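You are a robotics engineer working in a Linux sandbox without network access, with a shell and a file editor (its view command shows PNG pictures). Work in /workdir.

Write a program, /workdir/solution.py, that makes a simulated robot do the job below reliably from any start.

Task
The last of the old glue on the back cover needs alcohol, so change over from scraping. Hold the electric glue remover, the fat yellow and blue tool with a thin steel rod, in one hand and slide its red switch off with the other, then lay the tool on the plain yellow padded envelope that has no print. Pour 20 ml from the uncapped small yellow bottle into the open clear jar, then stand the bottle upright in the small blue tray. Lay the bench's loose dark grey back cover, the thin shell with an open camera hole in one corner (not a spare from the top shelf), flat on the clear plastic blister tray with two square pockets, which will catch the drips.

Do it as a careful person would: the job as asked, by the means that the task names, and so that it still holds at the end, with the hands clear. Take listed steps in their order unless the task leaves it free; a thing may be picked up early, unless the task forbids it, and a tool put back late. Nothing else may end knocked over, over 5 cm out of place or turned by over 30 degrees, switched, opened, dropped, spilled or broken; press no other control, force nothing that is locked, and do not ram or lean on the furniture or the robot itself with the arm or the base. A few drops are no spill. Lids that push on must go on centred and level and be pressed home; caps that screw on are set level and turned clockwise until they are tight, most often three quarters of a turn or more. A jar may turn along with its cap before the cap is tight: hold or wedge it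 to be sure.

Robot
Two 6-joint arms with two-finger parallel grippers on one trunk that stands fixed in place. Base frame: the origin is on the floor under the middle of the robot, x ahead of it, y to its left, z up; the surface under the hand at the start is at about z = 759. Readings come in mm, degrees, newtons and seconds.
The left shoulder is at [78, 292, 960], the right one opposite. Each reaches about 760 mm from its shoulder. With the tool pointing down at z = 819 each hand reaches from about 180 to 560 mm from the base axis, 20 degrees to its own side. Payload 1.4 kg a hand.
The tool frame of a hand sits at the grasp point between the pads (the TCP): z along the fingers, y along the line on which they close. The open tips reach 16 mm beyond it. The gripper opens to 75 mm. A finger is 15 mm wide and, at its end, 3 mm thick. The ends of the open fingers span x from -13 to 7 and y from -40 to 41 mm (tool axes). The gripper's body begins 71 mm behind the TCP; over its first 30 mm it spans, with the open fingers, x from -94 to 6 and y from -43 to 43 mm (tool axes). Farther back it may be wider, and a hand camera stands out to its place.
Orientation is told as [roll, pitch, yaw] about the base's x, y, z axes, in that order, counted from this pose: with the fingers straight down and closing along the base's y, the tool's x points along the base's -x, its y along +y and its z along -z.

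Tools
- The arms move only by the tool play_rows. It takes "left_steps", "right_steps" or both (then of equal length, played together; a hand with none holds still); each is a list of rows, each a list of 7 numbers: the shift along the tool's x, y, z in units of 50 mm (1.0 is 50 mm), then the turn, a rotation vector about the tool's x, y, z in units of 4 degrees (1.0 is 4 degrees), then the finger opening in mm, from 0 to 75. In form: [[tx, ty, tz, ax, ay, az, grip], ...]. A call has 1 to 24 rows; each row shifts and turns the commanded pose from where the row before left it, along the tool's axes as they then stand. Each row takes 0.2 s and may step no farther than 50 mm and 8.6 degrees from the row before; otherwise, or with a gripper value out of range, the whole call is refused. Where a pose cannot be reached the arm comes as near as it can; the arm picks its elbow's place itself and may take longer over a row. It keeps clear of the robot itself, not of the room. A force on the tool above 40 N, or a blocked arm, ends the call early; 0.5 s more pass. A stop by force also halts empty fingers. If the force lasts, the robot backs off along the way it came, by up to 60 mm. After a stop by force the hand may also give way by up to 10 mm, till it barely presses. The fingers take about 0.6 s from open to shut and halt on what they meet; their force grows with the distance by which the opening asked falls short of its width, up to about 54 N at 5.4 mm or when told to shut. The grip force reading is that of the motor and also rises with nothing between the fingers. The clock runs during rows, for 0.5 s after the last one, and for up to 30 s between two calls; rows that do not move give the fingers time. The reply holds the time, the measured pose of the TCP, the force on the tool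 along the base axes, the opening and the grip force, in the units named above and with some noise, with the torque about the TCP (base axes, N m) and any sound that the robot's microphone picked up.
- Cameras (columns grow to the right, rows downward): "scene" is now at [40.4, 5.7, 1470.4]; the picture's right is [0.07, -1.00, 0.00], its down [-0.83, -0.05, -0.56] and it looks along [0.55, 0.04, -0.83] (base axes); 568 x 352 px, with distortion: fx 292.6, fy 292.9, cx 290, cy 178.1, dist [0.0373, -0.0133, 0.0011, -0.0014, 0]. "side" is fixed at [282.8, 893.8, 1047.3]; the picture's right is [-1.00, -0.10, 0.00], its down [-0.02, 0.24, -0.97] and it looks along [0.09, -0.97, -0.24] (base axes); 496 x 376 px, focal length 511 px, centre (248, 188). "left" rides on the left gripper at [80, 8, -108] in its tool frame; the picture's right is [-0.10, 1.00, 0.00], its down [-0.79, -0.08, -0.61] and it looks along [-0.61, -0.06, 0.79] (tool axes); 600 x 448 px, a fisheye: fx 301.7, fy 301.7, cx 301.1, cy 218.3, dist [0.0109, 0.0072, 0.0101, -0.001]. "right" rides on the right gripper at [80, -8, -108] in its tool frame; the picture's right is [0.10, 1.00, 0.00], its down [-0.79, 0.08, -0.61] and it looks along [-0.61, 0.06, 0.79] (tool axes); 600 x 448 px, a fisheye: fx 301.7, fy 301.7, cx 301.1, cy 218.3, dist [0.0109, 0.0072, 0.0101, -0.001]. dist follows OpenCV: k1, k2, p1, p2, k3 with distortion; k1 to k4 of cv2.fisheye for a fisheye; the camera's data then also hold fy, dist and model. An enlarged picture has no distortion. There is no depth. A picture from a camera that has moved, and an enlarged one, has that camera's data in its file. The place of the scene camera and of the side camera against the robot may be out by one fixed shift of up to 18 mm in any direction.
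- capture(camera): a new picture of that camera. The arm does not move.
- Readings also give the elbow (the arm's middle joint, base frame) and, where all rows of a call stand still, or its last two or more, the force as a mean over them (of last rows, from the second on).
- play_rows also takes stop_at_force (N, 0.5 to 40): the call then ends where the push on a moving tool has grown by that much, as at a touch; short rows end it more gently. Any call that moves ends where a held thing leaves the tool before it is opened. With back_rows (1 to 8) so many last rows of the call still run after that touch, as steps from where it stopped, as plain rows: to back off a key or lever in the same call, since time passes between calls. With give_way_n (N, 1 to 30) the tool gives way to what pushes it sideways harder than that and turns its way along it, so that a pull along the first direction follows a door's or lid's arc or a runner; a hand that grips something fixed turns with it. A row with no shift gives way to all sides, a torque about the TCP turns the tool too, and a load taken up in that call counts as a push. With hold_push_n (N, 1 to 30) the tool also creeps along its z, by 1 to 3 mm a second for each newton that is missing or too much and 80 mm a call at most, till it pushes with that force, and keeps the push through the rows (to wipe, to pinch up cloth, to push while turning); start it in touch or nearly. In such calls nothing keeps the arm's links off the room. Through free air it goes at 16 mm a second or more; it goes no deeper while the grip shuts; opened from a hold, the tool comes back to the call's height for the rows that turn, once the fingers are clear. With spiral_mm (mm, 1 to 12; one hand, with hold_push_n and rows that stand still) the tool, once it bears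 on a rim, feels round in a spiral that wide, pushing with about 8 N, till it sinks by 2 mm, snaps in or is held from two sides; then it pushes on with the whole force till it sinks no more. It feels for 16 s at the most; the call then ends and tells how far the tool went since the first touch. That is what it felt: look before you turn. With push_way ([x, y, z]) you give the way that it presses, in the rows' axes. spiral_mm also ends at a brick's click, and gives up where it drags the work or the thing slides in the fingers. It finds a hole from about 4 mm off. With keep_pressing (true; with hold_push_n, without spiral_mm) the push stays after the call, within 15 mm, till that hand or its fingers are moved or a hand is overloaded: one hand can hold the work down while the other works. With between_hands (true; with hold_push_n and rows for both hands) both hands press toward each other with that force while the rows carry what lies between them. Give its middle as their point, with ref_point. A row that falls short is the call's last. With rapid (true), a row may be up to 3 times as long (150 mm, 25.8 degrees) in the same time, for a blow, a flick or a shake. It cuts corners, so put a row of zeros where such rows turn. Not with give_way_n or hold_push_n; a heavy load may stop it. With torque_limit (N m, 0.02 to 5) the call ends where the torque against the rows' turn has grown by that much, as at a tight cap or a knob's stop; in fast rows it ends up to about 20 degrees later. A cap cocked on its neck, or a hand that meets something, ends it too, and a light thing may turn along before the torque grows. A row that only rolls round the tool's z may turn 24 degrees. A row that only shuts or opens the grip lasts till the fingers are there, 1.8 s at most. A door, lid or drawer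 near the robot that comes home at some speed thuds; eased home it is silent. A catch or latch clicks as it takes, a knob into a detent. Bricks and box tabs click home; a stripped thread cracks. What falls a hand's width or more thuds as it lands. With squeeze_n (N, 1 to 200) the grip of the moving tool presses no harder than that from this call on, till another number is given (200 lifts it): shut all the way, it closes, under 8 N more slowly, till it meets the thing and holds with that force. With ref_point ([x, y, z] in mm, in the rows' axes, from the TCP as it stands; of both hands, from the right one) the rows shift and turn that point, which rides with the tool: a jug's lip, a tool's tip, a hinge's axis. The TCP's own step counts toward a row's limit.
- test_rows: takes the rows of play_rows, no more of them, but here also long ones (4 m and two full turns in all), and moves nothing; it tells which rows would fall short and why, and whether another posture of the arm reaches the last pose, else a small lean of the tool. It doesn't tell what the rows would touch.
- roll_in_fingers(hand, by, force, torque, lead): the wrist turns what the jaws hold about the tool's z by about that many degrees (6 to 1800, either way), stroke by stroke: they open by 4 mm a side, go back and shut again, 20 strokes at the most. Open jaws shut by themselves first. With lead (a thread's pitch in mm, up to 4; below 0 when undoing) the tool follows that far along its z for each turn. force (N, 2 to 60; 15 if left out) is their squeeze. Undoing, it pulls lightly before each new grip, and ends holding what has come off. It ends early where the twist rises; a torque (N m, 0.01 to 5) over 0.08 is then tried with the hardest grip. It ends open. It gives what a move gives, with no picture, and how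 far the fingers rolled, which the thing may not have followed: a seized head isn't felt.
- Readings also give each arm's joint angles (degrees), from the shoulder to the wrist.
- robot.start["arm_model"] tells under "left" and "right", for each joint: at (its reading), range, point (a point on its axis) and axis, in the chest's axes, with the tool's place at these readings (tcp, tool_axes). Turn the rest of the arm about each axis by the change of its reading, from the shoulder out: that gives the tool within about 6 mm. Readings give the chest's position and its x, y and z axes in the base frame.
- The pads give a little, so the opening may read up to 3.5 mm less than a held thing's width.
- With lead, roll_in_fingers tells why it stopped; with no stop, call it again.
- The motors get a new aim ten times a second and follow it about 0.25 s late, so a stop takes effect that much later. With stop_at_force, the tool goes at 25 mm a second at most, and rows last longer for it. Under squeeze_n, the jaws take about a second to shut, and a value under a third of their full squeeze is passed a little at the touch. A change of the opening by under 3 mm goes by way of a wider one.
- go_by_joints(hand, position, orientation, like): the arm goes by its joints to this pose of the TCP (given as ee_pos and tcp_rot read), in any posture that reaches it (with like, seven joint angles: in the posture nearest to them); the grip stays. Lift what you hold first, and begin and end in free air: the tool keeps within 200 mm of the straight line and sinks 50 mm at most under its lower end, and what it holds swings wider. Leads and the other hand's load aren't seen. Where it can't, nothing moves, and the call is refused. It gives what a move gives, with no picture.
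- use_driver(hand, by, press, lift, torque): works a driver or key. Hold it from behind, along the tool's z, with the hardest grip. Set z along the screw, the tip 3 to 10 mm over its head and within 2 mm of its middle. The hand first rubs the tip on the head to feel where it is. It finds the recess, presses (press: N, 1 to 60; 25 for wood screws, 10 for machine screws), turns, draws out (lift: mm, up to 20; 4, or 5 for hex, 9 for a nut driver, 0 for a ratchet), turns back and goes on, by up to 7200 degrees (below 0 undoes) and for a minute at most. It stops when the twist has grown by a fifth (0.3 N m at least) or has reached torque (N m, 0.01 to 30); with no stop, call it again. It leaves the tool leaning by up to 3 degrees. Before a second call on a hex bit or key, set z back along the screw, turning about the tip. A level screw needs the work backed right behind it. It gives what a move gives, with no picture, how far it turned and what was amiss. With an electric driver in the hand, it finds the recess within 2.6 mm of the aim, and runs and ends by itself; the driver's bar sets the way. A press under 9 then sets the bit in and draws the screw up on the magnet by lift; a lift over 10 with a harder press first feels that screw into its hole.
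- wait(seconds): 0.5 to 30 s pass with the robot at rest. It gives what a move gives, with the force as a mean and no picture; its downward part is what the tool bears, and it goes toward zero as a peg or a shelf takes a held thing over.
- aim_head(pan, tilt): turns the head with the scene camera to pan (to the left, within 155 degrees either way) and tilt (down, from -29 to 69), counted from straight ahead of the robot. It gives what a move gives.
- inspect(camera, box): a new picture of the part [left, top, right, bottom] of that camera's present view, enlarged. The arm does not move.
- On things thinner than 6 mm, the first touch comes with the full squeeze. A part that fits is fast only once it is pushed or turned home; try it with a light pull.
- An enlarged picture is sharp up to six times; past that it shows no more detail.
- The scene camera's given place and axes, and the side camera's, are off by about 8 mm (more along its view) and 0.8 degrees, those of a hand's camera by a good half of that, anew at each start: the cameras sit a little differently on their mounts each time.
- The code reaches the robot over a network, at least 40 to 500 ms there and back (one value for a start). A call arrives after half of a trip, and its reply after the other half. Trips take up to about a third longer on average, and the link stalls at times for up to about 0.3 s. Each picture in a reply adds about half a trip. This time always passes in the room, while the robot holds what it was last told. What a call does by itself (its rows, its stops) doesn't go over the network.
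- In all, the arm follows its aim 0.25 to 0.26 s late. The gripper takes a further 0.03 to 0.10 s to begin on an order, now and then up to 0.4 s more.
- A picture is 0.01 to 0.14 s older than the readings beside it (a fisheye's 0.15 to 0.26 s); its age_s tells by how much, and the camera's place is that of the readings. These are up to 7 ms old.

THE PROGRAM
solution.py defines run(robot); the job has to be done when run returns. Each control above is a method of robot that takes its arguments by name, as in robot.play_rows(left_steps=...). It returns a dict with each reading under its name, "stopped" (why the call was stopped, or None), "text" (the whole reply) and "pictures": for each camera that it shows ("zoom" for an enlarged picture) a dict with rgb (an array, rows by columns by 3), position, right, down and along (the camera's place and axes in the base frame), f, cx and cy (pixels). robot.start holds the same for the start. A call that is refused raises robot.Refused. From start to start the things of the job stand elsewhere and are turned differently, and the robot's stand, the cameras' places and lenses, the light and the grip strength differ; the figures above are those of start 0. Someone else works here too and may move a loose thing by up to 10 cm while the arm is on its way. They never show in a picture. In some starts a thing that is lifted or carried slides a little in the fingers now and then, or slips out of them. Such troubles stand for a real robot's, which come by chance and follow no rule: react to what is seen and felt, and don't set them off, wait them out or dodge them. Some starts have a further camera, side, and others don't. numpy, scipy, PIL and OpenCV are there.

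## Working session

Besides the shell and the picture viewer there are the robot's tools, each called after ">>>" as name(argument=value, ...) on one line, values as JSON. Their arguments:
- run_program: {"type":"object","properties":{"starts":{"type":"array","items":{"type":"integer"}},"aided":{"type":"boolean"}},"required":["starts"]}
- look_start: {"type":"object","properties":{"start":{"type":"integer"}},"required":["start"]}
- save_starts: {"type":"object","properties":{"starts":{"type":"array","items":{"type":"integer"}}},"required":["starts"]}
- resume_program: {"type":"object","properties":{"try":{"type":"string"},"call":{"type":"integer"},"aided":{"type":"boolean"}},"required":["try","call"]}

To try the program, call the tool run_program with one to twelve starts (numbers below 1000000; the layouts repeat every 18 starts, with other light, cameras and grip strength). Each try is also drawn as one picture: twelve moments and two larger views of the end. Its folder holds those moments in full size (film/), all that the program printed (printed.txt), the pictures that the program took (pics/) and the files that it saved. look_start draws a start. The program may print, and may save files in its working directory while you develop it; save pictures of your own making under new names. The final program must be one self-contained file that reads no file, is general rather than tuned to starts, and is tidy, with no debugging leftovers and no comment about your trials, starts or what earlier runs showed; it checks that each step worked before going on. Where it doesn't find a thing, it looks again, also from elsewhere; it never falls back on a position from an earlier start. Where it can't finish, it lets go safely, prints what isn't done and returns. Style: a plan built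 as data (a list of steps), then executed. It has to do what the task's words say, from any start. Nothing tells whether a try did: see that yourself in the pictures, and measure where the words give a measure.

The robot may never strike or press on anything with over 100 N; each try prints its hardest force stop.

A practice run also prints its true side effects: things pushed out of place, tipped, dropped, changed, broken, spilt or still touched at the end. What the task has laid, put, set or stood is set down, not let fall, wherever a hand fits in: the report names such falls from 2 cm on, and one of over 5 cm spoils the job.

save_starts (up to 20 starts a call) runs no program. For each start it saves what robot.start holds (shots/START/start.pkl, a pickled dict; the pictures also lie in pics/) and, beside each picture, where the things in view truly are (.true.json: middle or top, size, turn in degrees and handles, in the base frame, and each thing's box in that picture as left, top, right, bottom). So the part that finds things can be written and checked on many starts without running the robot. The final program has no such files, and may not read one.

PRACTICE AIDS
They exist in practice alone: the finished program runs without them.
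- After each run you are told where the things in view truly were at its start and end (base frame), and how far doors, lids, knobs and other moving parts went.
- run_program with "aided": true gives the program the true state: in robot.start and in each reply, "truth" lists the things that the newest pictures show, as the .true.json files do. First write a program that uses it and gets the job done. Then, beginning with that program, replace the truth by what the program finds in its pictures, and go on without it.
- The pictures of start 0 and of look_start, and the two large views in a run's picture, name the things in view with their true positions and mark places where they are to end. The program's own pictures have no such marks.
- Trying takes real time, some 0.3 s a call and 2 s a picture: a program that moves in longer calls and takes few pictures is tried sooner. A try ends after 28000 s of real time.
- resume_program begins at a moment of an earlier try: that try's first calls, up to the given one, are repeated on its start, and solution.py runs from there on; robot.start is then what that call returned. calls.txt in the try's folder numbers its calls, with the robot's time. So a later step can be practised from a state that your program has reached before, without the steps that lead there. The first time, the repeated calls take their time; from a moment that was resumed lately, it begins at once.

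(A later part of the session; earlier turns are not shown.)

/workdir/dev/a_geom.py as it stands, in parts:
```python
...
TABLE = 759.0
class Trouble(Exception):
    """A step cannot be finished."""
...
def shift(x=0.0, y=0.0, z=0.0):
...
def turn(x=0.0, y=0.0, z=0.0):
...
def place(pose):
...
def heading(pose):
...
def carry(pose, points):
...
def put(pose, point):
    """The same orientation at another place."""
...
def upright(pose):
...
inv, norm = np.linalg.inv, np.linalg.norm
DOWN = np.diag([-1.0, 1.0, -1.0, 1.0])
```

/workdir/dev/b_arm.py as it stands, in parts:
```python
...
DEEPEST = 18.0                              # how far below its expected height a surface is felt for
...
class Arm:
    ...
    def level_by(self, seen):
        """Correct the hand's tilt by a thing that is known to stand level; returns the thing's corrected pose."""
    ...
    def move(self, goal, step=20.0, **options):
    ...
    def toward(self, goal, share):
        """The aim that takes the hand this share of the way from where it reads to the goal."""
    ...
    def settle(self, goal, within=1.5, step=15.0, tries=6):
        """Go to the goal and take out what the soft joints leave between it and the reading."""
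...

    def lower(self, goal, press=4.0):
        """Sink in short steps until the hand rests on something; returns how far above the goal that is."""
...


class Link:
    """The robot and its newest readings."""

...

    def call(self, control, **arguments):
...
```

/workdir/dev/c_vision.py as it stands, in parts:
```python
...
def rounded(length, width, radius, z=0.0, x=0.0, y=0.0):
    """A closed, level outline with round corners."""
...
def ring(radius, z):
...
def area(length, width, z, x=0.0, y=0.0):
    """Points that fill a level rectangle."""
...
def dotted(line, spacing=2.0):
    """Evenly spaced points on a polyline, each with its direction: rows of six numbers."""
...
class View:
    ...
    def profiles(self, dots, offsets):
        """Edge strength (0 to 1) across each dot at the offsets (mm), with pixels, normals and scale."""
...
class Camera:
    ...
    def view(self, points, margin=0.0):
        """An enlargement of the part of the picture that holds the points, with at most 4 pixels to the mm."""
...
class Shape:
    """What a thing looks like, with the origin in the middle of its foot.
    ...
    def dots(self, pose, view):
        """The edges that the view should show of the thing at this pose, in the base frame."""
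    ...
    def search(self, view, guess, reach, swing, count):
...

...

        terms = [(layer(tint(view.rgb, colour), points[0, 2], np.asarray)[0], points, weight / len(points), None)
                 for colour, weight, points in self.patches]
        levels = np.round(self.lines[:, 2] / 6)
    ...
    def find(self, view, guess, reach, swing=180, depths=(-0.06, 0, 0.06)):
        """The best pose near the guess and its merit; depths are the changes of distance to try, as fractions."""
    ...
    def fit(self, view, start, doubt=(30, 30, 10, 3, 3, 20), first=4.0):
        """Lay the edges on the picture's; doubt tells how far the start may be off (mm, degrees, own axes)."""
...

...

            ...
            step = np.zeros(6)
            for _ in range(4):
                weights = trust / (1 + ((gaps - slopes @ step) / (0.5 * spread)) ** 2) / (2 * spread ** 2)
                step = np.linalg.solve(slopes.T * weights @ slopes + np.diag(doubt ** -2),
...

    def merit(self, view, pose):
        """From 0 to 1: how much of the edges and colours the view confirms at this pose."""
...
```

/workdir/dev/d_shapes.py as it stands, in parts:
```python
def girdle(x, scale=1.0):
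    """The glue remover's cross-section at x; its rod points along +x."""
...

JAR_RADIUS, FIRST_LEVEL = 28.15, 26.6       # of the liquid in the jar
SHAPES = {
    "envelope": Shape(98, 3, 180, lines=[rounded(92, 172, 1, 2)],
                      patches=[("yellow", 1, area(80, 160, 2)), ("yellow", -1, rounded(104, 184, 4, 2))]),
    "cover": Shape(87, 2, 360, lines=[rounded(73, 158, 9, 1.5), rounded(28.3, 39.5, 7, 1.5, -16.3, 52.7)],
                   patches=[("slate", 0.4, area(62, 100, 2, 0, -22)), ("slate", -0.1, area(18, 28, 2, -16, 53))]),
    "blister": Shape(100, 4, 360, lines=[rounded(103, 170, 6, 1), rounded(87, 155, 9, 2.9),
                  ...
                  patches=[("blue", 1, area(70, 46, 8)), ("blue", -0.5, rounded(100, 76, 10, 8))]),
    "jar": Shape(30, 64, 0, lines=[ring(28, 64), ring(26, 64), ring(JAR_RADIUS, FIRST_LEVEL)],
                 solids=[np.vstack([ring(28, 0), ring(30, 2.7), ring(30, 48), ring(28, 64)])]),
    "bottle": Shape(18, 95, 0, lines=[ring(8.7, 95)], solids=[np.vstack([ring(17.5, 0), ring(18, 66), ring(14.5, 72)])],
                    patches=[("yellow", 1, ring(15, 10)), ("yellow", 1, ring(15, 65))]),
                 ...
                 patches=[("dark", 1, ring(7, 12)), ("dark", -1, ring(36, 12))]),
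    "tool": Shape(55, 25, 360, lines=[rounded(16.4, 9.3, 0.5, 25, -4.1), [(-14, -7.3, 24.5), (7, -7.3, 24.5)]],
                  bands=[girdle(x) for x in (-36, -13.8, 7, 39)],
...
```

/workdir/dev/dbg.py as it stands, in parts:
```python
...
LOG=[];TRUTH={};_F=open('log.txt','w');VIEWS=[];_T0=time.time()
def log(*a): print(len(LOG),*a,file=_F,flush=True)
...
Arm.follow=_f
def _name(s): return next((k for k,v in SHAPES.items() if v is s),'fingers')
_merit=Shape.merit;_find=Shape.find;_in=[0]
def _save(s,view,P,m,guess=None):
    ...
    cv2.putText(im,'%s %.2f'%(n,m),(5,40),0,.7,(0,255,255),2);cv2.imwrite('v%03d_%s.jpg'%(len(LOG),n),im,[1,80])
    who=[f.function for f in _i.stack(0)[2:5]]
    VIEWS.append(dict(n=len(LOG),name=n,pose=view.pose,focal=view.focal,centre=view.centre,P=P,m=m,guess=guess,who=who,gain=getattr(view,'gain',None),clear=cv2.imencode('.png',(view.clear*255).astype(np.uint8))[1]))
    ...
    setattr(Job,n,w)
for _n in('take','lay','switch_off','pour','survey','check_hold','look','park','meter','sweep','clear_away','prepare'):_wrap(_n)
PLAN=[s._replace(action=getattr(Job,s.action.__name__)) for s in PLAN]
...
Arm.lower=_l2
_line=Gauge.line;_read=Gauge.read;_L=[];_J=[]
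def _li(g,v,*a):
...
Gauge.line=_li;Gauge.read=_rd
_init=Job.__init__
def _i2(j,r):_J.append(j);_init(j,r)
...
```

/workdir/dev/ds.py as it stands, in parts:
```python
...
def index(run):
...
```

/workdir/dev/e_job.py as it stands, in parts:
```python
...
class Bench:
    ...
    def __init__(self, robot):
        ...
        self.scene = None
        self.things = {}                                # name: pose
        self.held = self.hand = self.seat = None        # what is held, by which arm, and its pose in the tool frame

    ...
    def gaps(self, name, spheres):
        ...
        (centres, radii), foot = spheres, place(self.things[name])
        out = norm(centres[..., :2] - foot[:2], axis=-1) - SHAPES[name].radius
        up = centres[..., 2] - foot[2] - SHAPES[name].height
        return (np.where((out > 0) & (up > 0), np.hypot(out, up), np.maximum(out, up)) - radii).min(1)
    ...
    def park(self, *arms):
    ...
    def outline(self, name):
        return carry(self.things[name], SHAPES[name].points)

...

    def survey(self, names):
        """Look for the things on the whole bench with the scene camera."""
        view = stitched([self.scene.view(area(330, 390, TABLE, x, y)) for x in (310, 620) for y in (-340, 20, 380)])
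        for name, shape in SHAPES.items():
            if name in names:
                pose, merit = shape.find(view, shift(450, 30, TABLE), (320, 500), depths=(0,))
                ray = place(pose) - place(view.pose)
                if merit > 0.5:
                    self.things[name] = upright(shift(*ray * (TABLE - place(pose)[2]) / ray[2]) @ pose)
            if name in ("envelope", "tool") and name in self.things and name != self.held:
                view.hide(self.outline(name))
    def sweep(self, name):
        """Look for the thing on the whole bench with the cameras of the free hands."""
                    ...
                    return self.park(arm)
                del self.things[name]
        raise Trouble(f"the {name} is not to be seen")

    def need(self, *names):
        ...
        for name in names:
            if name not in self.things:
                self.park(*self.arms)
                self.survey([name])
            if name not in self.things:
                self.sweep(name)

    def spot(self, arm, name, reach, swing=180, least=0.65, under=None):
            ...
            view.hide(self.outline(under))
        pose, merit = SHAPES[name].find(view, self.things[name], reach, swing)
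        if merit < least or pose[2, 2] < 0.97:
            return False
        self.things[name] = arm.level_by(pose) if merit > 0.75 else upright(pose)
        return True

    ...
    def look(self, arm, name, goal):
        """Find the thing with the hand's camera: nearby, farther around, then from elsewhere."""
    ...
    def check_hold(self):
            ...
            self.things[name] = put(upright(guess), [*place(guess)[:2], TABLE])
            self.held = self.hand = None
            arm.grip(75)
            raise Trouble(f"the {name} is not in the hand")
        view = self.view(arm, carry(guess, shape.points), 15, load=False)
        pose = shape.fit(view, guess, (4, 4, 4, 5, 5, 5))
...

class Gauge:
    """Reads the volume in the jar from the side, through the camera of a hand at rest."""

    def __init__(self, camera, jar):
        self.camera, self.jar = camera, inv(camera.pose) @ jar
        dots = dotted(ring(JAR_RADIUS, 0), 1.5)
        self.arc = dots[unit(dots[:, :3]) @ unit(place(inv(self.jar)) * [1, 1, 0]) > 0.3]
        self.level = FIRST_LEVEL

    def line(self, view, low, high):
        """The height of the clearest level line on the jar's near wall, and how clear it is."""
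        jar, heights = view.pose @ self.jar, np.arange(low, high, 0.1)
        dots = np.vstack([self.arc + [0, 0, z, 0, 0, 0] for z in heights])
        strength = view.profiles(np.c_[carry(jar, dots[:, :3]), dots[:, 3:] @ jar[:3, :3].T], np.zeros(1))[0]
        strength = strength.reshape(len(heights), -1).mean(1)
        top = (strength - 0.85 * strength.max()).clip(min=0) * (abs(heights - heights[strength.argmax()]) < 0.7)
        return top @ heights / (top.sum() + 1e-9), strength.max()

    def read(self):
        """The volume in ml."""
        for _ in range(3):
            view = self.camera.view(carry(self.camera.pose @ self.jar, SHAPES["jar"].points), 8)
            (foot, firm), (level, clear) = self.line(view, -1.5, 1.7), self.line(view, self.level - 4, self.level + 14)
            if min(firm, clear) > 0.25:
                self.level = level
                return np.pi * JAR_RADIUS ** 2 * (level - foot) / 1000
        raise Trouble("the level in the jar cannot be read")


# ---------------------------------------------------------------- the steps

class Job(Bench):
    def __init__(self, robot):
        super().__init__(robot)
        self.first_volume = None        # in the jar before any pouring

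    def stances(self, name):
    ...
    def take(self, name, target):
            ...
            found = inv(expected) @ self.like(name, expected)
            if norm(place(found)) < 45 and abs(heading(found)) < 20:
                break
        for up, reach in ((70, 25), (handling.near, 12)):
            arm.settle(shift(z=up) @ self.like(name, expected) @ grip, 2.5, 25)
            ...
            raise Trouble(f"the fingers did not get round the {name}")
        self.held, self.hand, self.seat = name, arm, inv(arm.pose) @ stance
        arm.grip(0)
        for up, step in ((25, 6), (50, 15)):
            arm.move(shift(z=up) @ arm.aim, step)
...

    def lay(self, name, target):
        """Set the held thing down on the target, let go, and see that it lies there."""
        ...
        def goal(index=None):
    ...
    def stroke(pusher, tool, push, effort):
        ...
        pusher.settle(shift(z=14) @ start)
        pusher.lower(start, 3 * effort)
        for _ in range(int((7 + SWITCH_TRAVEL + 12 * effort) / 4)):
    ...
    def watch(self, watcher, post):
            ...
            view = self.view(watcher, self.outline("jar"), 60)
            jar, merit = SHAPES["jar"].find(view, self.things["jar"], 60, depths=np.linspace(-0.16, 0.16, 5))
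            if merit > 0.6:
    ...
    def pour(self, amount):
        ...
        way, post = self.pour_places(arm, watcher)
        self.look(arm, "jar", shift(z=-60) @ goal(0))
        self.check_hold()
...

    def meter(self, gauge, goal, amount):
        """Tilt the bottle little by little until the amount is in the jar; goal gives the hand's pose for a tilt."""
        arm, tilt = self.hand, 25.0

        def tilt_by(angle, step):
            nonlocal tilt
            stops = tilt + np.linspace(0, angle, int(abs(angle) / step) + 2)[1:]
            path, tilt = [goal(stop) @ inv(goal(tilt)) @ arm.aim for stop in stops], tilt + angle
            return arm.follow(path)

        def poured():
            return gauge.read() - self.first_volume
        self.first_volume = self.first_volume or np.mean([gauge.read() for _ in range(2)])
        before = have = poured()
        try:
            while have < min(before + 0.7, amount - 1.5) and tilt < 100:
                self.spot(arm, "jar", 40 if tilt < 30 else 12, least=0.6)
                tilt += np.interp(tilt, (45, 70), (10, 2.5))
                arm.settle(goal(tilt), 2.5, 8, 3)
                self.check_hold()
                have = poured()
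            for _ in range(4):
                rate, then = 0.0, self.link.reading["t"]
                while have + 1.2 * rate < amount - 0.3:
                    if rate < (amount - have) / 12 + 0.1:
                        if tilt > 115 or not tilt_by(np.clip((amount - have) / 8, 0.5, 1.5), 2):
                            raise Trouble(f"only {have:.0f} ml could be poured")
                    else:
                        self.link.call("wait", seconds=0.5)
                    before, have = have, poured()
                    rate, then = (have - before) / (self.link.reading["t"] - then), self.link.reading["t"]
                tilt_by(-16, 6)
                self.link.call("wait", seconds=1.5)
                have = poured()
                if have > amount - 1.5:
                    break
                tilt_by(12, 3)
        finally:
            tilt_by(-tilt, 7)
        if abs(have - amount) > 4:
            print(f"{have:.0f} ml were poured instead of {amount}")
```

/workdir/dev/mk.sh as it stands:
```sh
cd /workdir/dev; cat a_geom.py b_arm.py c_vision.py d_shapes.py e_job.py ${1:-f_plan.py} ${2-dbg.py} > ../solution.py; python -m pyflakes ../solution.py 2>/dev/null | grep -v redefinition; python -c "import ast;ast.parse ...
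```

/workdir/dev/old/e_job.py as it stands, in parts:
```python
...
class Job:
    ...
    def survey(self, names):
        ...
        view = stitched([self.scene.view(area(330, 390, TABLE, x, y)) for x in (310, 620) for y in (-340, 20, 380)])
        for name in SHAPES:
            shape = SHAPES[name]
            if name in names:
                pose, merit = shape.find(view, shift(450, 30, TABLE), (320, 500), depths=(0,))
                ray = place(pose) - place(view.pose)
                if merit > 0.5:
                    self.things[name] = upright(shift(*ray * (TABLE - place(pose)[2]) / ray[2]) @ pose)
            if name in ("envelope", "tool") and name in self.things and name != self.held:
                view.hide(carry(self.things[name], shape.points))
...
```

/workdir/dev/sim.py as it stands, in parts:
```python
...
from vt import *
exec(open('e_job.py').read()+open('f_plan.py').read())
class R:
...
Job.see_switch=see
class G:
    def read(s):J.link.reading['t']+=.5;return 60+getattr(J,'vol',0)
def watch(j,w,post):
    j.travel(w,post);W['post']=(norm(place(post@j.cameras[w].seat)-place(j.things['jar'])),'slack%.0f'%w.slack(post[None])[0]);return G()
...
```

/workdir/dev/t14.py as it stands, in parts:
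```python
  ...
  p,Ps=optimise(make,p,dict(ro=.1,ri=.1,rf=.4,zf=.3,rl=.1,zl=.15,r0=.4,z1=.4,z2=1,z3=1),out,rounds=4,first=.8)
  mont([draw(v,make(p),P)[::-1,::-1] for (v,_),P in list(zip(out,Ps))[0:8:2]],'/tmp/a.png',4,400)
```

```bash
cd /workdir/dev; python - <<'EOF'
s=open('b_arm.py').read()
a=s.index("    def lower(self");b=s.index("class Link")
s=s[:a]+'''    def lower(self, goal, press=4.0, up=UP):
        """Sink in short steps until the hand rests on something; returns how far above the goal that is."""
        height, lost, moving = (place(self.pose) - place(goal)) @ up, 0.0, False
        for _ in range(30):
            if height < -DEEPEST or lost >= (press if moving else 22):
                break
            step, aim = np.clip(height / 2.5, 2.0, 10.0), self.toward(goal, 0.6 * (height > 3))
            if not self.move(shift(*up * ((place(self.aim) - place(aim)) @ up - step)) @ aim, 6):
                break
            sunk = height - (place(self.pose) - place(goal)) @ up
            height, moving = height - sunk, moving or sunk > 0.6 * step
            lost = lost + step - sunk if sunk < 0.4 * step else 0.0
        return height


'''+s[b:]
open('b_arm.py','w').write(s)
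s=open('a_geom.py').read()
s=s.replace("DOWN = np.diag([-1.0, 1.0, -1.0, 1.0])","DOWN, UP = np.diag([-1.0, 1.0, -1.0, 1.0]), np.array([0.0, 0.0, 1.0])")
open('a_geom.py','w').write(s)

s=open('c_vision.py').read()
s=s.replace('''    def merit(self, view, pose):''','''    def sharpness(self, view, pose):
        """The mean strength of the picture's edges right under the shape's."""
        return view.profiles(self.dots(pose, view), np.zeros(1))[0].mean()

    def merit(self, view, pose):''')
open('c_vision.py','w').write(s)

s=open('d_shapes.py').read()
a=s.index("JAR_RADIUS, FIRST");b=s.index("SHAPES = {")
s=s[:a]+'''def front_arc(radius, z):
    """The part of a ring that faces +x."""
    angles = np.radians(np.arange(-70, 71, 5))
    return np.c_[radius * np.cos(angles), radius * np.sin(angles), np.full(len(angles), z)]


def jar_shape(line):
    """The clear jar, with one more line that shows in it."""
    wall = [ring(27.6, 0), ring(30, 3.5), ring(30, 46), ring(27.9, 53), ring(27.9, 64)]
    return Shape(30, 64, 0, lines=[ring(27.9, 64), ring(25.8, 64), line], solids=[np.vstack(wall)])


def lying(quarters):
    """The glue remover's own frame (switch on top) after it has rolled by so many quarter turns about its rod."""
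    return shift(z=17.7 if quarters % 2 else 12.5) @ turn(x=90 * quarters) @ shift(z=-12.5)


def tool_shape(quarters):
    """The glue remover as it lies after so many quarter turns."""
    own = lying(quarters)
    body = [girdle(x, scale) for x, scale in ((-50.5, 0.25), (-48, 0.66), (-43, 0.93), (-36, 1),
                                              (36, 1), (43, 0.93), (48, 0.78), (50.5, 0.59))]
    slot = [rounded(16.4, 9.3, 0.5, 25, -4.1), [(-14, -7.3, 24.5), (7, -7.3, 24.5)]]
    if quarters % 2:
        colour = "yellow" if quarters > 0 else "blue"
        patches = [(colour, 2, area(14, 14, 34.5, -3)), ("pale", 1, area(24, 16, 34, 24)),
                   (colour, 0.5, area(5, 8, 33, -41))]
    else:
        side = -1 if quarters else 1
        patches = [("yellow", 1, area(14, 5, 23.5, -3, 9.5 * side)), ("blue", 1, area(14, 3, 23, -3, -11.5 * side)),
                   ("pale", 1, area(24, 22, 24, 24)), ("yellow", 0.5, area(5, 12, 23, -41, 3 * side))]
    return Shape(55, 36 if quarters % 2 else 25, 360, lines=[] if quarters else slot,
                 bands=[carry(own, girdle(x)) for x in (-36, -13.8, 7, 39)], solids=[carry(own, np.vstack(body))],
                 patches=patches, extra=[carry(own, (x, 0, 12.5)) for x in (70, 85, 100, 113)])


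JAR_RADIUS, FIRST_LEVEL = 28.17, 26.5       # of the liquid in the jar
TOOL_SHAPES = {quarters: tool_shape(quarters) for quarters in (0, 1, -1, 2)}
'''+s[b:]
a=s.index('    "jar": Shape');b=s.index('    "bottle"')
s=s[:a]+'    "jar": jar_shape(ring(JAR_RADIUS, FIRST_LEVEL)),\n'+s[b:]
a=s.index('    "tool": Shape')
s=s[:a]+'    "tool": TOOL_SHAPES[0],\n}\n'
open('d_shapes.py','w').write(s)
EOF
cat > t16.py <<'EOF'
from vt import *
run='../runs/007_start7';ims=[]
for V in views(run):
    if V['name']=='tool' and V['n'] in (15,19,32,33,35,36):
        v=reload(run,V);o=[]
        for q,S in TOOL_SHAPES.items():
            t=time.time();P,m=S.find(v,V['guess'],45 if V['n'] not in(33,36) else 130,30 if V['n'] not in(33,36) else 180);o.append((m,q,P,time.time()-t))
        print(V['n'],[(q,round(m,2)) for m,q,P,t in o],'%.1fs'%sum(x[3] for x in o));m,q,P,_=max(o,key=lambda x:x[0]);print('   ',place(P),P[:2,2]*57,heading(P))
        if V['n']>30:ims.append(draw(v,TOOL_SHAPES[q],P))
mont(ims[::2],'/tmp/a.png',2,500)
EOF
python t16.py
```

```text
15 [(0, np.float64(0.97)), (1, np.float64(0.47)), (-1, np.float64(0.4)), (2, np.float64(0.51))] 5.4s
    [639.86 230.02 771.25] [-2.64 -0.22] -39.988794305888995
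19 [(0, np.float64(0.97)), (1, np.float64(0.43)), (-1, np.float64(0.33)), (2, np.float64(0.5))] 4.8s
    [634.06 228.79 768.75] [-0.29 -0.06] -40.44877737158691
32 [(0, np.float64(0.41)), (1, np.float64(0.57)), (-1, np.float64(0.85)), (2, np.float64(0.36))] 5.7s
    [630.29 234.98 764.88] [-0.32  1.48] -45.378423574216995
33 [(0, np.float64(0.23)), (1, np.float64(0.56)), (-1, np.float64(0.91)), (2, np.float64(0.34))] 18.3s
    [624.39 242.86 770.48] [ 1.23 -1.13] -47.023391810703906
35 [(0, np.float64(0.42)), (1, np.float64(0.4)), (-1, np.float64(0.7)), (2, np.float64(0.3))] 4.3s
    [632.56 231.29 754.94] [-0.76  1.8 ] -44.483323321853824
36 [(0, np.float64(0.46)), (1, np.float64(0.4)), (-1, np.float64(0.79)), (2, np.float64(0.2))] 18.8s
    [632.61 224.74 747.79] [1.75 4.64] -44.49328271756854
```

View /tmp/a.png

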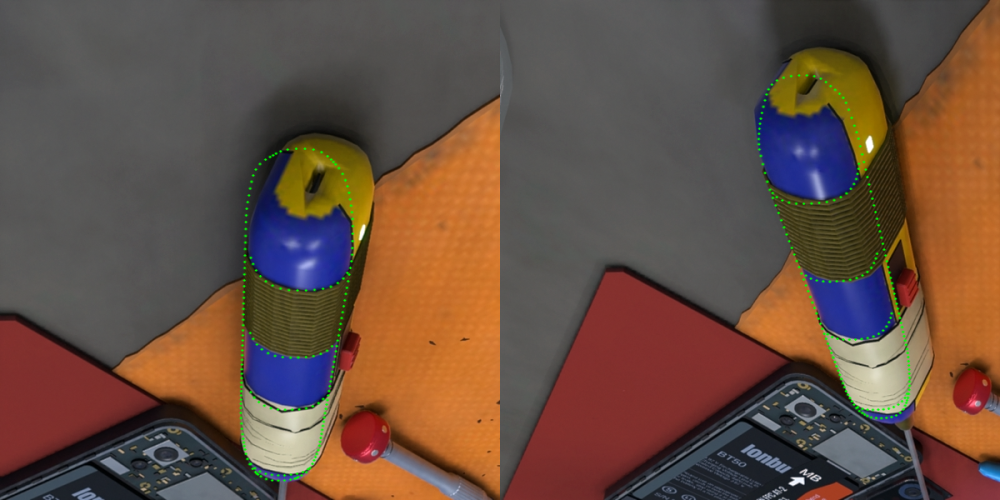

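```bash
cd /workdir/dev; python - <<'EOF'
s=open('d_shapes.py').read()
a=s.index("def lying(");b=s.index("SHAPES = {\n    \"envelope\"")
s=s[:a]+'''def tool_shape(roll):
    """The glue remover as it lies when rolled about its rod; at 0 the switch is on top."""
    own = shift(z=-carry(turn(x=roll), girdle(0) - [0, 0, 12.5])[:, 2].min()) @ turn(x=roll) @ shift(z=-12.5)
    body = [girdle(x, scale) for x, scale in ((-50.5, 0.25), (-48, 0.66), (-43, 0.93), (-36, 1),
                                              (36, 1), (43, 0.93), (48, 0.78), (50.5, 0.59))]
    slot = [rounded(16.4, 9.3, 0.5, 25, -4.1), [(-14, -7.3, 24.5), (7, -7.3, 24.5)]]
    skin = dotted(girdle(0))
    skin = skin[carry(turn(x=roll), skin[:, 3:])[:, 1] < -0.7, :3]
    blue, yellow = skin[:, 1] < -9, (skin[:, 1] > 6) | (skin[:, 1] > -6) & (skin[:, 2] < 12)
    zones = [("blue", 1, skin[blue], (-10, -3, 4)), ("yellow", 1.5, skin[yellow], (-41, -10, -3, 4)),
             ("pale", 1, skin, (12, 20, 28, 36))]
    return Shape(55, 36 if roll % 180 else 25, 360, lines=[] if roll else slot,
                 bands=[carry(own, line) for line in [girdle(x) for x in (-36, -13.8, 7, 39)] + slot * bool(roll)],
                 solids=[carry(own, np.vstack(body))], extra=[carry(own, (x, 0, 12.5)) for x in (70, 85, 100, 113)],
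                 patches=[(colour, weight, carry(own, np.vstack([part + [x, 0, 0] for x in xs])))
                          for colour, weight, part, xs in zones if len(part)])


JAR_RADIUS, FIRST_LEVEL = 28.17, 26.5       # of the liquid in the jar
TOOL_SHAPES = {roll: tool_shape(roll) for roll in (0, 65, -65, 115, -115, 180)}
'''+s[b:]
open('d_shapes.py','w').write(s)
s=open('c_vision.py').read()
s=s.replace("points[0, 2], np.asarray)[0], points, weight / len(points), None)\n                 for colour","points[:, 2].mean(), np.asarray)[0], points, weight / len(points), None)\n                 for colour")
open('c_vision.py','w').write(s)
EOF
sed -i "s/for m,q,P,t in o\]/for m,q,P,t in o if 1]/; s/round(m,2)/round(float(m),2)/; s/(15,19,32,33,35,36)/(15,22,32,35)/; s/ims\[::2\]/ims/" t16.py; python t16.py; cat t7.py
```

```text
15 [(0, 0.99), (65, 0.51), (-65, 0.33), (115, 0.49), (-115, 0.32), (180, 0.41)] 5.6s
    [639.54 230.18 771.76] [-2.52 -0.18] -40.18817875268468
22 [(0, 0.96), (65, 0.35), (-65, 0.18), (115, 0.41), (-115, 0.18), (180, 0.39)] 5.0s
    [633.59 227.49 767.67] [-0.26 -0.12] -39.980533208363674
32 [(0, 0.44), (65, 0.44), (-65, 0.97), (115, 0.52), (-115, 0.69), (180, 0.3)] 4.9s
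    [625.48 242.96 771.49] [0.13 0.05] -44.723632942282954
35 [(0, 0.4), (65, 0.42), (-65, 0.93), (115, 0.48), (-115, 0.81), (180, 0.25)] 5.3s
    [627.75 247.39 770.44] [0.93 0.34] -45.03444792299973
from vt import *
def scene(r):
    cs=[load(r,n) for n in tags(r)['tile']]
    v=stitched([View(c['rgb']/255.,campose(c),c['f'],np.array([c['cx'],c['cy']])-.5) for c in cs])
    g=v.sample(v.rgb,v.pixels(area(220,800,TABLE,390))).reshape(-1,3);g=np.median(g,0)
    return View(v.rgb*g.mean()/g,v.pose,v.focal,v.centre)
if __name__=='__main__':
  ims=[]
  for r in RUNS:
    v=scene(r);o=[];t0=time.time();im=None
    for k in('envelope','tool','tray','bottle','jar','cover','blister','cap'):
        S=SHAPES[k];P,m=S.find(v,shift(450,30,TABLE),(320,480),depths=(0,))
        o.append('%s %.2f %s'%(k,m,np.round(place(P)-place(tpose(r,k))).astype(int) if k!='cap' else np.round(place(P))))
        d=draw(v,S,P);im=d if im is None else np.where((d[...,1:2]>200)&(d[...,2:]<100),d,im)
        if k in('envelope','tool'):v.hide(carry(P,np.vstack([S.lines[:,:3],*S.solids])))
    print(r[-1],'%.0fs'%(time.time()-t0),' | '.join(o));ims.append(im)
  mont(ims,'/tmp/m.png',3,600)
```

View /tmp/a.png

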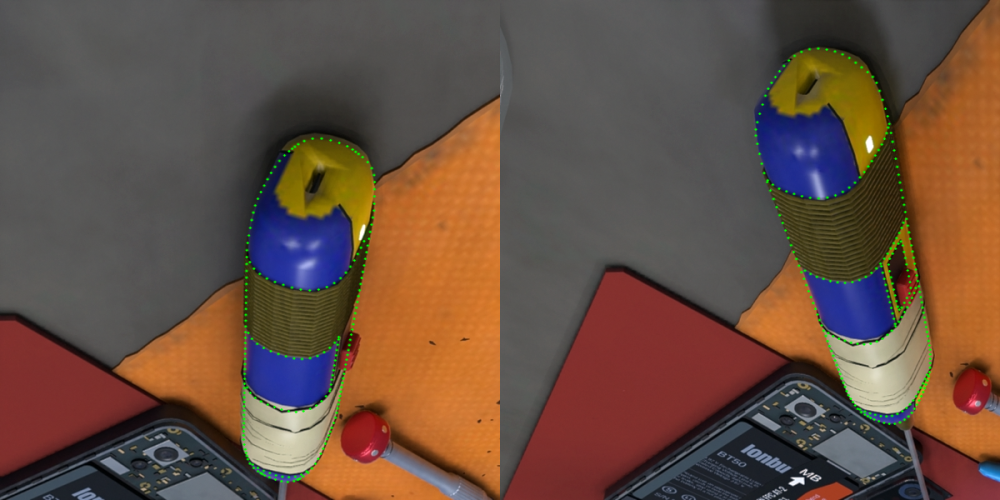

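```bash
cd /workdir/dev; python - <<'EOF'
s=open('e_job.py').read()
def rep(a,b,n=1):
    global s
    assert s.count(a)>=1,a
    s=s.replace(a,b)
rep('''        self.things = {}                                # name: pose
''','''        self.things, self.shapes = {}, dict(SHAPES)     # by name: its pose, and what it looks like at present
        self.missing, self.fallen = set(), set()        # names of what was searched for in vain, or left the hand
''')
rep("SHAPES[name].radius","self.shapes[name].radius");rep("SHAPES[name].height","self.shapes[name].height")
rep("return carry(self.things[name], SHAPES[name].points)","return carry(self.things[name], self.shapes[name].points)")
rep('''        for name, shape in SHAPES.items():
            if name in names:
                pose, merit = shape.find(view, shift(450, 30, TABLE), (320, 500), depths=(0,))
                ray = place(pose) - place(view.pose)
                if merit > 0.5:
                    self.things[name] = upright(shift(*ray * (TABLE - place(pose)[2]) / ray[2]) @ pose)
''','''        for name in SHAPES:
            if name in names:
                pose, merit, shape = self.match(name, view, shift(450, 30, TABLE), (320, 500), 180, (0,))
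                ray = place(pose) - place(view.pose)
                if merit > 0.5:
                    self.things[name] = upright(shift(*ray * (TABLE - place(pose)[2]) / ray[2]) @ pose)
                    self.shapes[name] = shape
''')
rep('''    def survey(self, names):''','''    def match(self, name, view, *search):
        """The thing's best pose in the view, its merit and its shape; a fallen glue remover may lie any way up."""
        shapes = TOOL_SHAPES.values() if name == "tool" and name in self.fallen else [self.shapes[name]]
        return max(((*shape.find(view, *search), shape) for shape in shapes), key=lambda item: item[1])

    def survey(self, names):''')
rep('''                del self.things[name]
        raise Trouble(f"the {name} is not to be seen")
''','''                del self.things[name]
        self.missing.add(name)
''')
rep('''            if name not in self.things:
                self.park(*self.arms)
                self.survey([name])
            if name not in self.things:
                self.sweep(name)
''','''            if name not in self.things and name not in self.missing:
                self.park(*self.arms)
                self.survey([name])
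                if name not in self.things:
                    self.sweep(name)
            if name not in self.things:
                raise Trouble(f"the {name} is not to be seen")
''')
rep('''        pose, merit = SHAPES[name].find(view, self.things[name], reach, swing)
        if merit < least or pose[2, 2] < 0.97:
            return False
        self.things[name] = arm.level_by(pose) if merit > 0.75 else upright(pose)
''','''        pose, merit, shape = self.match(name, view, self.things[name], reach, swing)
        if merit < least or pose[2, 2] < 0.95:
            return False
        sure = merit > 0.75 and name not in self.fallen
        self.things[name], self.shapes[name] = arm.level_by(pose) if sure else upright(pose), shape
''')
rep('''            self.held = self.hand = None
            arm.grip(75)
''','''            self.held = self.hand = None
            self.fallen.add(name)
            arm.grip(75)
''')
a=s.index("class Gauge:");b=s.index("# ---------------------------------------------------------------- the steps")
s=s[:a]+'''class Gauge:
    """Reads the level in the jar from the side, through the camera of a hand at rest."""
    shape, arc = jar_shape(front_arc(28.05, 3)), dotted(front_arc(JAR_RADIUS, 0))

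    def __init__(self, camera, jar):
        eye = place(inv(jar) @ camera.pose)
        self.camera, self.jar = camera, jar @ turn(z=np.degrees(np.arctan2(eye[1], eye[0])))
        self.level, self.sharpness = FIRST_LEVEL, 1.0

    def track(self, view):
        """Follow the jar as the hand creeps; its double wall allows near misses, so start afresh when in doubt."""
        jar, ray = self.shape.fit(view, self.jar, (1, 1, 1, 0.2, 0.2, 0.1), 1.0), place(self.jar) - place(view.pose)
        if self.shape.sharpness(view, jar) < 0.85 * self.sharpness:
            starts = [shift(*ray * depth) @ self.jar @ shift(0, y, z)
                      for depth in (-0.04, 0, 0.04) for y in (-1, 1) for z in (-2, 0, 2)]
            jar = max((self.shape.fit(view, start, (30, 30, 20, 3, 3, 0.1), 1.5) for start in starts),
                      key=lambda pose: self.shape.sharpness(view, pose))
            self.sharpness = max(self.shape.sharpness(view, jar), 0.4)
        return jar

    def read(self):
        """The volume in ml up to the clearest level line on the jar's near wall."""
        for _ in range(3):
            view = self.camera.view(carry(self.jar, self.shape.points), 10)
            jar, heights = self.track(view), np.arange(self.level - 2.5, 54, 0.1)
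            dots = np.vstack([self.arc + [0, 0, z, 0, 0, 0] for z in heights])
            strength = view.profiles(np.c_[carry(jar, dots[:, :3]), dots[:, 3:] @ jar[:3, :3].T], np.zeros(1))[0]
            strength = strength.reshape(len(heights), -1).mean(1)
            if min(strength.max(), self.shape.sharpness(view, jar)) > 0.3:
                top = (strength - 0.85 * strength.max()).clip(min=0) * (abs(heights - heights[strength.argmax()]) < 0.7)
                self.jar, self.level = jar, top @ heights / top.sum()
                return np.pi * JAR_RADIUS ** 2 * self.level / 1000
        raise Trouble("the level in the jar cannot be read")


'''+s[b:]
rep('''        for _ in range(4):
            arm, grip = self.best_grip(name, target)''','''        for _ in range(6):
            arm, grip = self.best_grip(name, target)''')
rep('''            if norm(place(found)) < 45 and abs(heading(found)) < 20:
                break
''','''            if self.shapes[name] is not SHAPES[name]:
                self.roll_back(arm, grip)
            elif norm(place(found)) < 45 and abs(heading(found)) < 20:
                break
        else:
            raise Trouble(f"the {name} does not lie ready to be taken")
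''')
rep('''        self.held, self.hand, self.seat = name, arm, inv(arm.pose) @ stance
''','''        self.held, self.hand, self.seat = name, arm, inv(arm.pose) @ stance
        self.fallen.discard(name)
''')
rep('''    def lay(self, name, target):''','''    def roll_back(self, arm, grip):
        """Nudge the glue remover, which lies on its side, with the shut fingers so that its switch comes up."""
        def tip(y, z):
            return self.things["tool"] @ put(grip, (-20, y, z)) @ shift(z=-16)
        arm.settle(tip(0, 80), 3, 25)
        self.spot(arm, "tool", 20, 10)
        way = np.sign(next(roll for roll, shape in TOOL_SHAPES.items() if shape is self.shapes["tool"]))
        arm.grip(0)
        for y, z in ((-31, 50), (-31, 22), (4, 22), (-6, 70)):
            arm.settle(tip(way * y, z), 2, 6)
        self.things["tool"] = self.things["tool"] @ shift(y=20 * way)

    def lay(self, name, target):''')
rep('''        self.look(arm, "jar", shift(z=-60) @ goal(0))''','''        self.look(arm, "jar", shift(z=-60) @ goal(0))''')
rep('''SHAPES["jar"].find(view, self.things["jar"], 60''','''self.shapes["jar"].find(view, self.things["jar"], 60''')
a=s.index("    def meter(self")
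s=s[:a]+'''    def meter(self, gauge, goal, amount):
        """Tilt the bottle little by little until the amount is in the jar; goal gives the hand's pose for a tilt."""
        arm, tilt, marks = self.hand, 25.0, []

        def tilt_by(angle, step):
            nonlocal tilt
            stops = tilt + np.linspace(0, angle, int(abs(angle) / step) + 2)[1:]
            path, tilt = [goal(stop) @ inv(goal(tilt)) @ arm.aim for stop in stops], tilt + angle
            return arm.follow(path)

        def measure():
            """How much is still to be poured, and how fast it flows."""
            marks.append((self.link.reading["t"], tilt, gauge.read()))
            self.shapes["jar"] = jar_shape(ring(JAR_RADIUS, gauge.level))
            self.first_volume = self.first_volume or marks[0][2]
            (then, _, before), (now, _, volume) = marks[-2:][0], marks[-1]
            return amount + self.first_volume - volume, (volume - before) / max(now - then, 1)

        def advance(left):
            """Tilt on; as long as nothing flows, in wider steps and with the lip brought over the jar afresh."""
            nonlocal tilt
            if any(at > tilt - 11 and volume < marks[-1][2] - 1 for _, at, volume in marks):
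                return tilt_by(np.clip(left / 7, 0.5, 1.5), 2)
            if not (self.spot(arm, "jar", 15, least=0.6) or tilt > 60 or self.spot(arm, "jar", 60)):
                raise Trouble("the jar is not to be seen under the bottle")
            tilt += np.interp(tilt, (45, 70), (10, np.clip(left / 7, 0.7, 2.5)))
            arm.settle(goal(tilt), 2.5, 8, 3)
            self.check_hold()
            return True

        try:
            left, rate = measure()
            for _ in range(4):
                while left > 1.2 * rate:
                    if rate > left / 12 + 0.1:
                        self.link.call("wait", seconds=0.5)
                    elif tilt > 115 or not advance(left):
                        raise Trouble(f"only {amount - left:.0f} ml could be poured")
                    left, rate = measure()
                tilt_by(-14, 6)
                self.link.call("wait", seconds=2)
                left, rate = measure()[0], 0.0
                if left < 1.2:
                    break
                tilt_by(11, 3)
        finally:
            if self.held:
                tilt_by(-tilt, 7)
        if abs(left) > 4:
            print(f"Not done exactly: {amount - left:.0f} ml were poured instead of {amount}")
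'''
rep("pusher.lower(start, 3 * effort)","pusher.lower(start, 3 * effort)")
open('e_job.py','w').write(s)

s=open('b_arm.py').read()
s=s.replace("def lower(self, goal, press=4.0, up=UP):","def lower(self, goal, press=4.0, up=UP):")
open('b_arm.py','w').write(s)

s=open('dbg.py').read()
a=s.index("_line=Gauge.line");b=s.index("_init=Job.__init__")
s=s[:a]+'''_track=Gauge.track;_read=Gauge.read;_J=[]
def _tr(g,v):
    g.v=v;g.P=_track(g,v);return g.P
def _rd(g):
    j=_J[0]
    try:r=_read(g)
    except Trouble:log('gauge failed');raise
    v=g.v;VIEWS.append(dict(n=len(LOG),name='gauge',pose=v.pose,focal=v.focal,centre=v.centre,P=g.jar,m=g.level,gain=v.gain,clear=cv2.imencode('.png',(v.clear*255).astype(np.uint8))[1]))
    B=j.hand.pose@j.seat;j.last=r-(j.first_volume or r);log('gauge %.2f level %.2f sharp %.2f/%.2f'%(j.last,g.level,g.shape.sharpness(v,g.jar),g.sharpness),'tilt %.1f'%np.degrees(np.arccos(B[2,2])),'t',j.link.reading['t']);return r
Gauge.track=_tr;Gauge.read=_rd
'''+s[b:]
s=s.replace("def _name(s): return next((k for k,v in SHAPES.items() if v is s),'fingers')","def _name(s): return next((k for k,v in [*SHAPES.items(),*(('tool%d'%r,t) for r,t in TOOL_SHAPES.items())] if v is s),'jar' if s.height==64 else 'fingers')")
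s=s.replace("'sweep',","'sweep','roll_back',")
s=s.replace("who=[f.function for f in _i.stack(0)[2:5]]","who=[f.function for f in _i.stack(0)[2:9] if f.function not in('match','<genexpr>','w')]")
open('dbg.py','w').write(s)
s=open('sim.py').read()
s=s.replace("class G:\n","class G:\n    level=26.5\n")
open('sim.py','w').write(s)
EOF
sh mk.sh; awk 'length>120' a_geom.py b_arm.py c_vision.py d_shapes.py e_job.py f_plan.py; python sim.py 0 0 2 7; python t7.py | cut -c1-260
```

```text
2 3s slack=-2(prepare:None:travel/park) arms=25(switch_off:tool:) room=16(pour:bottle:tilt_by/meter>jar) low=57 seen=56 hands=0(llr) tilt=-31 post=345(slack32)
7 3s slack=-1(prepare:None:travel/park) arms=25(switch_off:tool:) room=10(take:None:settle>jar) low=57 seen=53(look:blister) hands=0(llr) tilt=-25 post=485(slack29)
0 37s envelope 0.95 [-12  19  -3] | tool 0.81 [-18  23   8] | tray 1.00 [-11  19   3] | bottle 0.93 [-3 23 -5] | jar 0.93 [-3 24 -9] | cover 1.00 [ 0 19 -7] | blister 0.88 [-9 27  9] | cap 0.64 [485. 474. 757.]
1 38s envelope 0.90 [ 6 -9 10] | tool 0.80 [ 2 -7 17] | tray 1.00 [ 9 -7 11] | bottle 0.91 [17 -7 -1] | jar 0.96 [11 -7  5] | cover 1.00 [11 -6  9] | blister 0.93 [11 -5  9] | cap 0.66 [508. 444. 757.]
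2 38s envelope 0.94 [ -5 -20   5] | tool 0.82 [-11 -23  10] | tray 1.00 [ -9 -18  11] | bottle 0.96 [ -4 -20  -1] | jar 0.94 [ -1 -20  -1] | cover 1.00 [-11 -18   7] | blister 0.86 [-11 -18   9] | cap 0.67 [495. 423. 759.]
3 34s envelope 0.96 [-6 15  4] | tool 0.80 [-10  14   9] | tray 1.00 [-9 16  7] | bottle 0.92 [-3 14 -2] | jar 0.95 [-3 17 -1] | cover 0.93 [-5 15 -3] | blister 0.88 [-11  20   9] | cap 0.66 [492. 463. 758.]
4 32s envelope 0.93 [0 4 5] | tool 0.78 [-3  5 11] | tray 1.00 [-5  4 15] | bottle 0.96 [ 6  5 -3] | jar 0.93 [ 8  6 -2] | cover 1.00 [0 5 5] | blister 0.82 [-10   9  24] | cap 0.63 [548. 453. 758.]
5 30s envelope 0.96 [-3 19  5] | tool 0.81 [-7 19 10] | tray 1.00 [-2 21  3] | bottle 0.97 [ 3 20 -9] | jar 0.93 [  6  21 -13] | cover 0.99 [ 0 20 -6] | blister 0.74 [ 0 22 -4] | cap 0.67 [452. 474. 758.]
```

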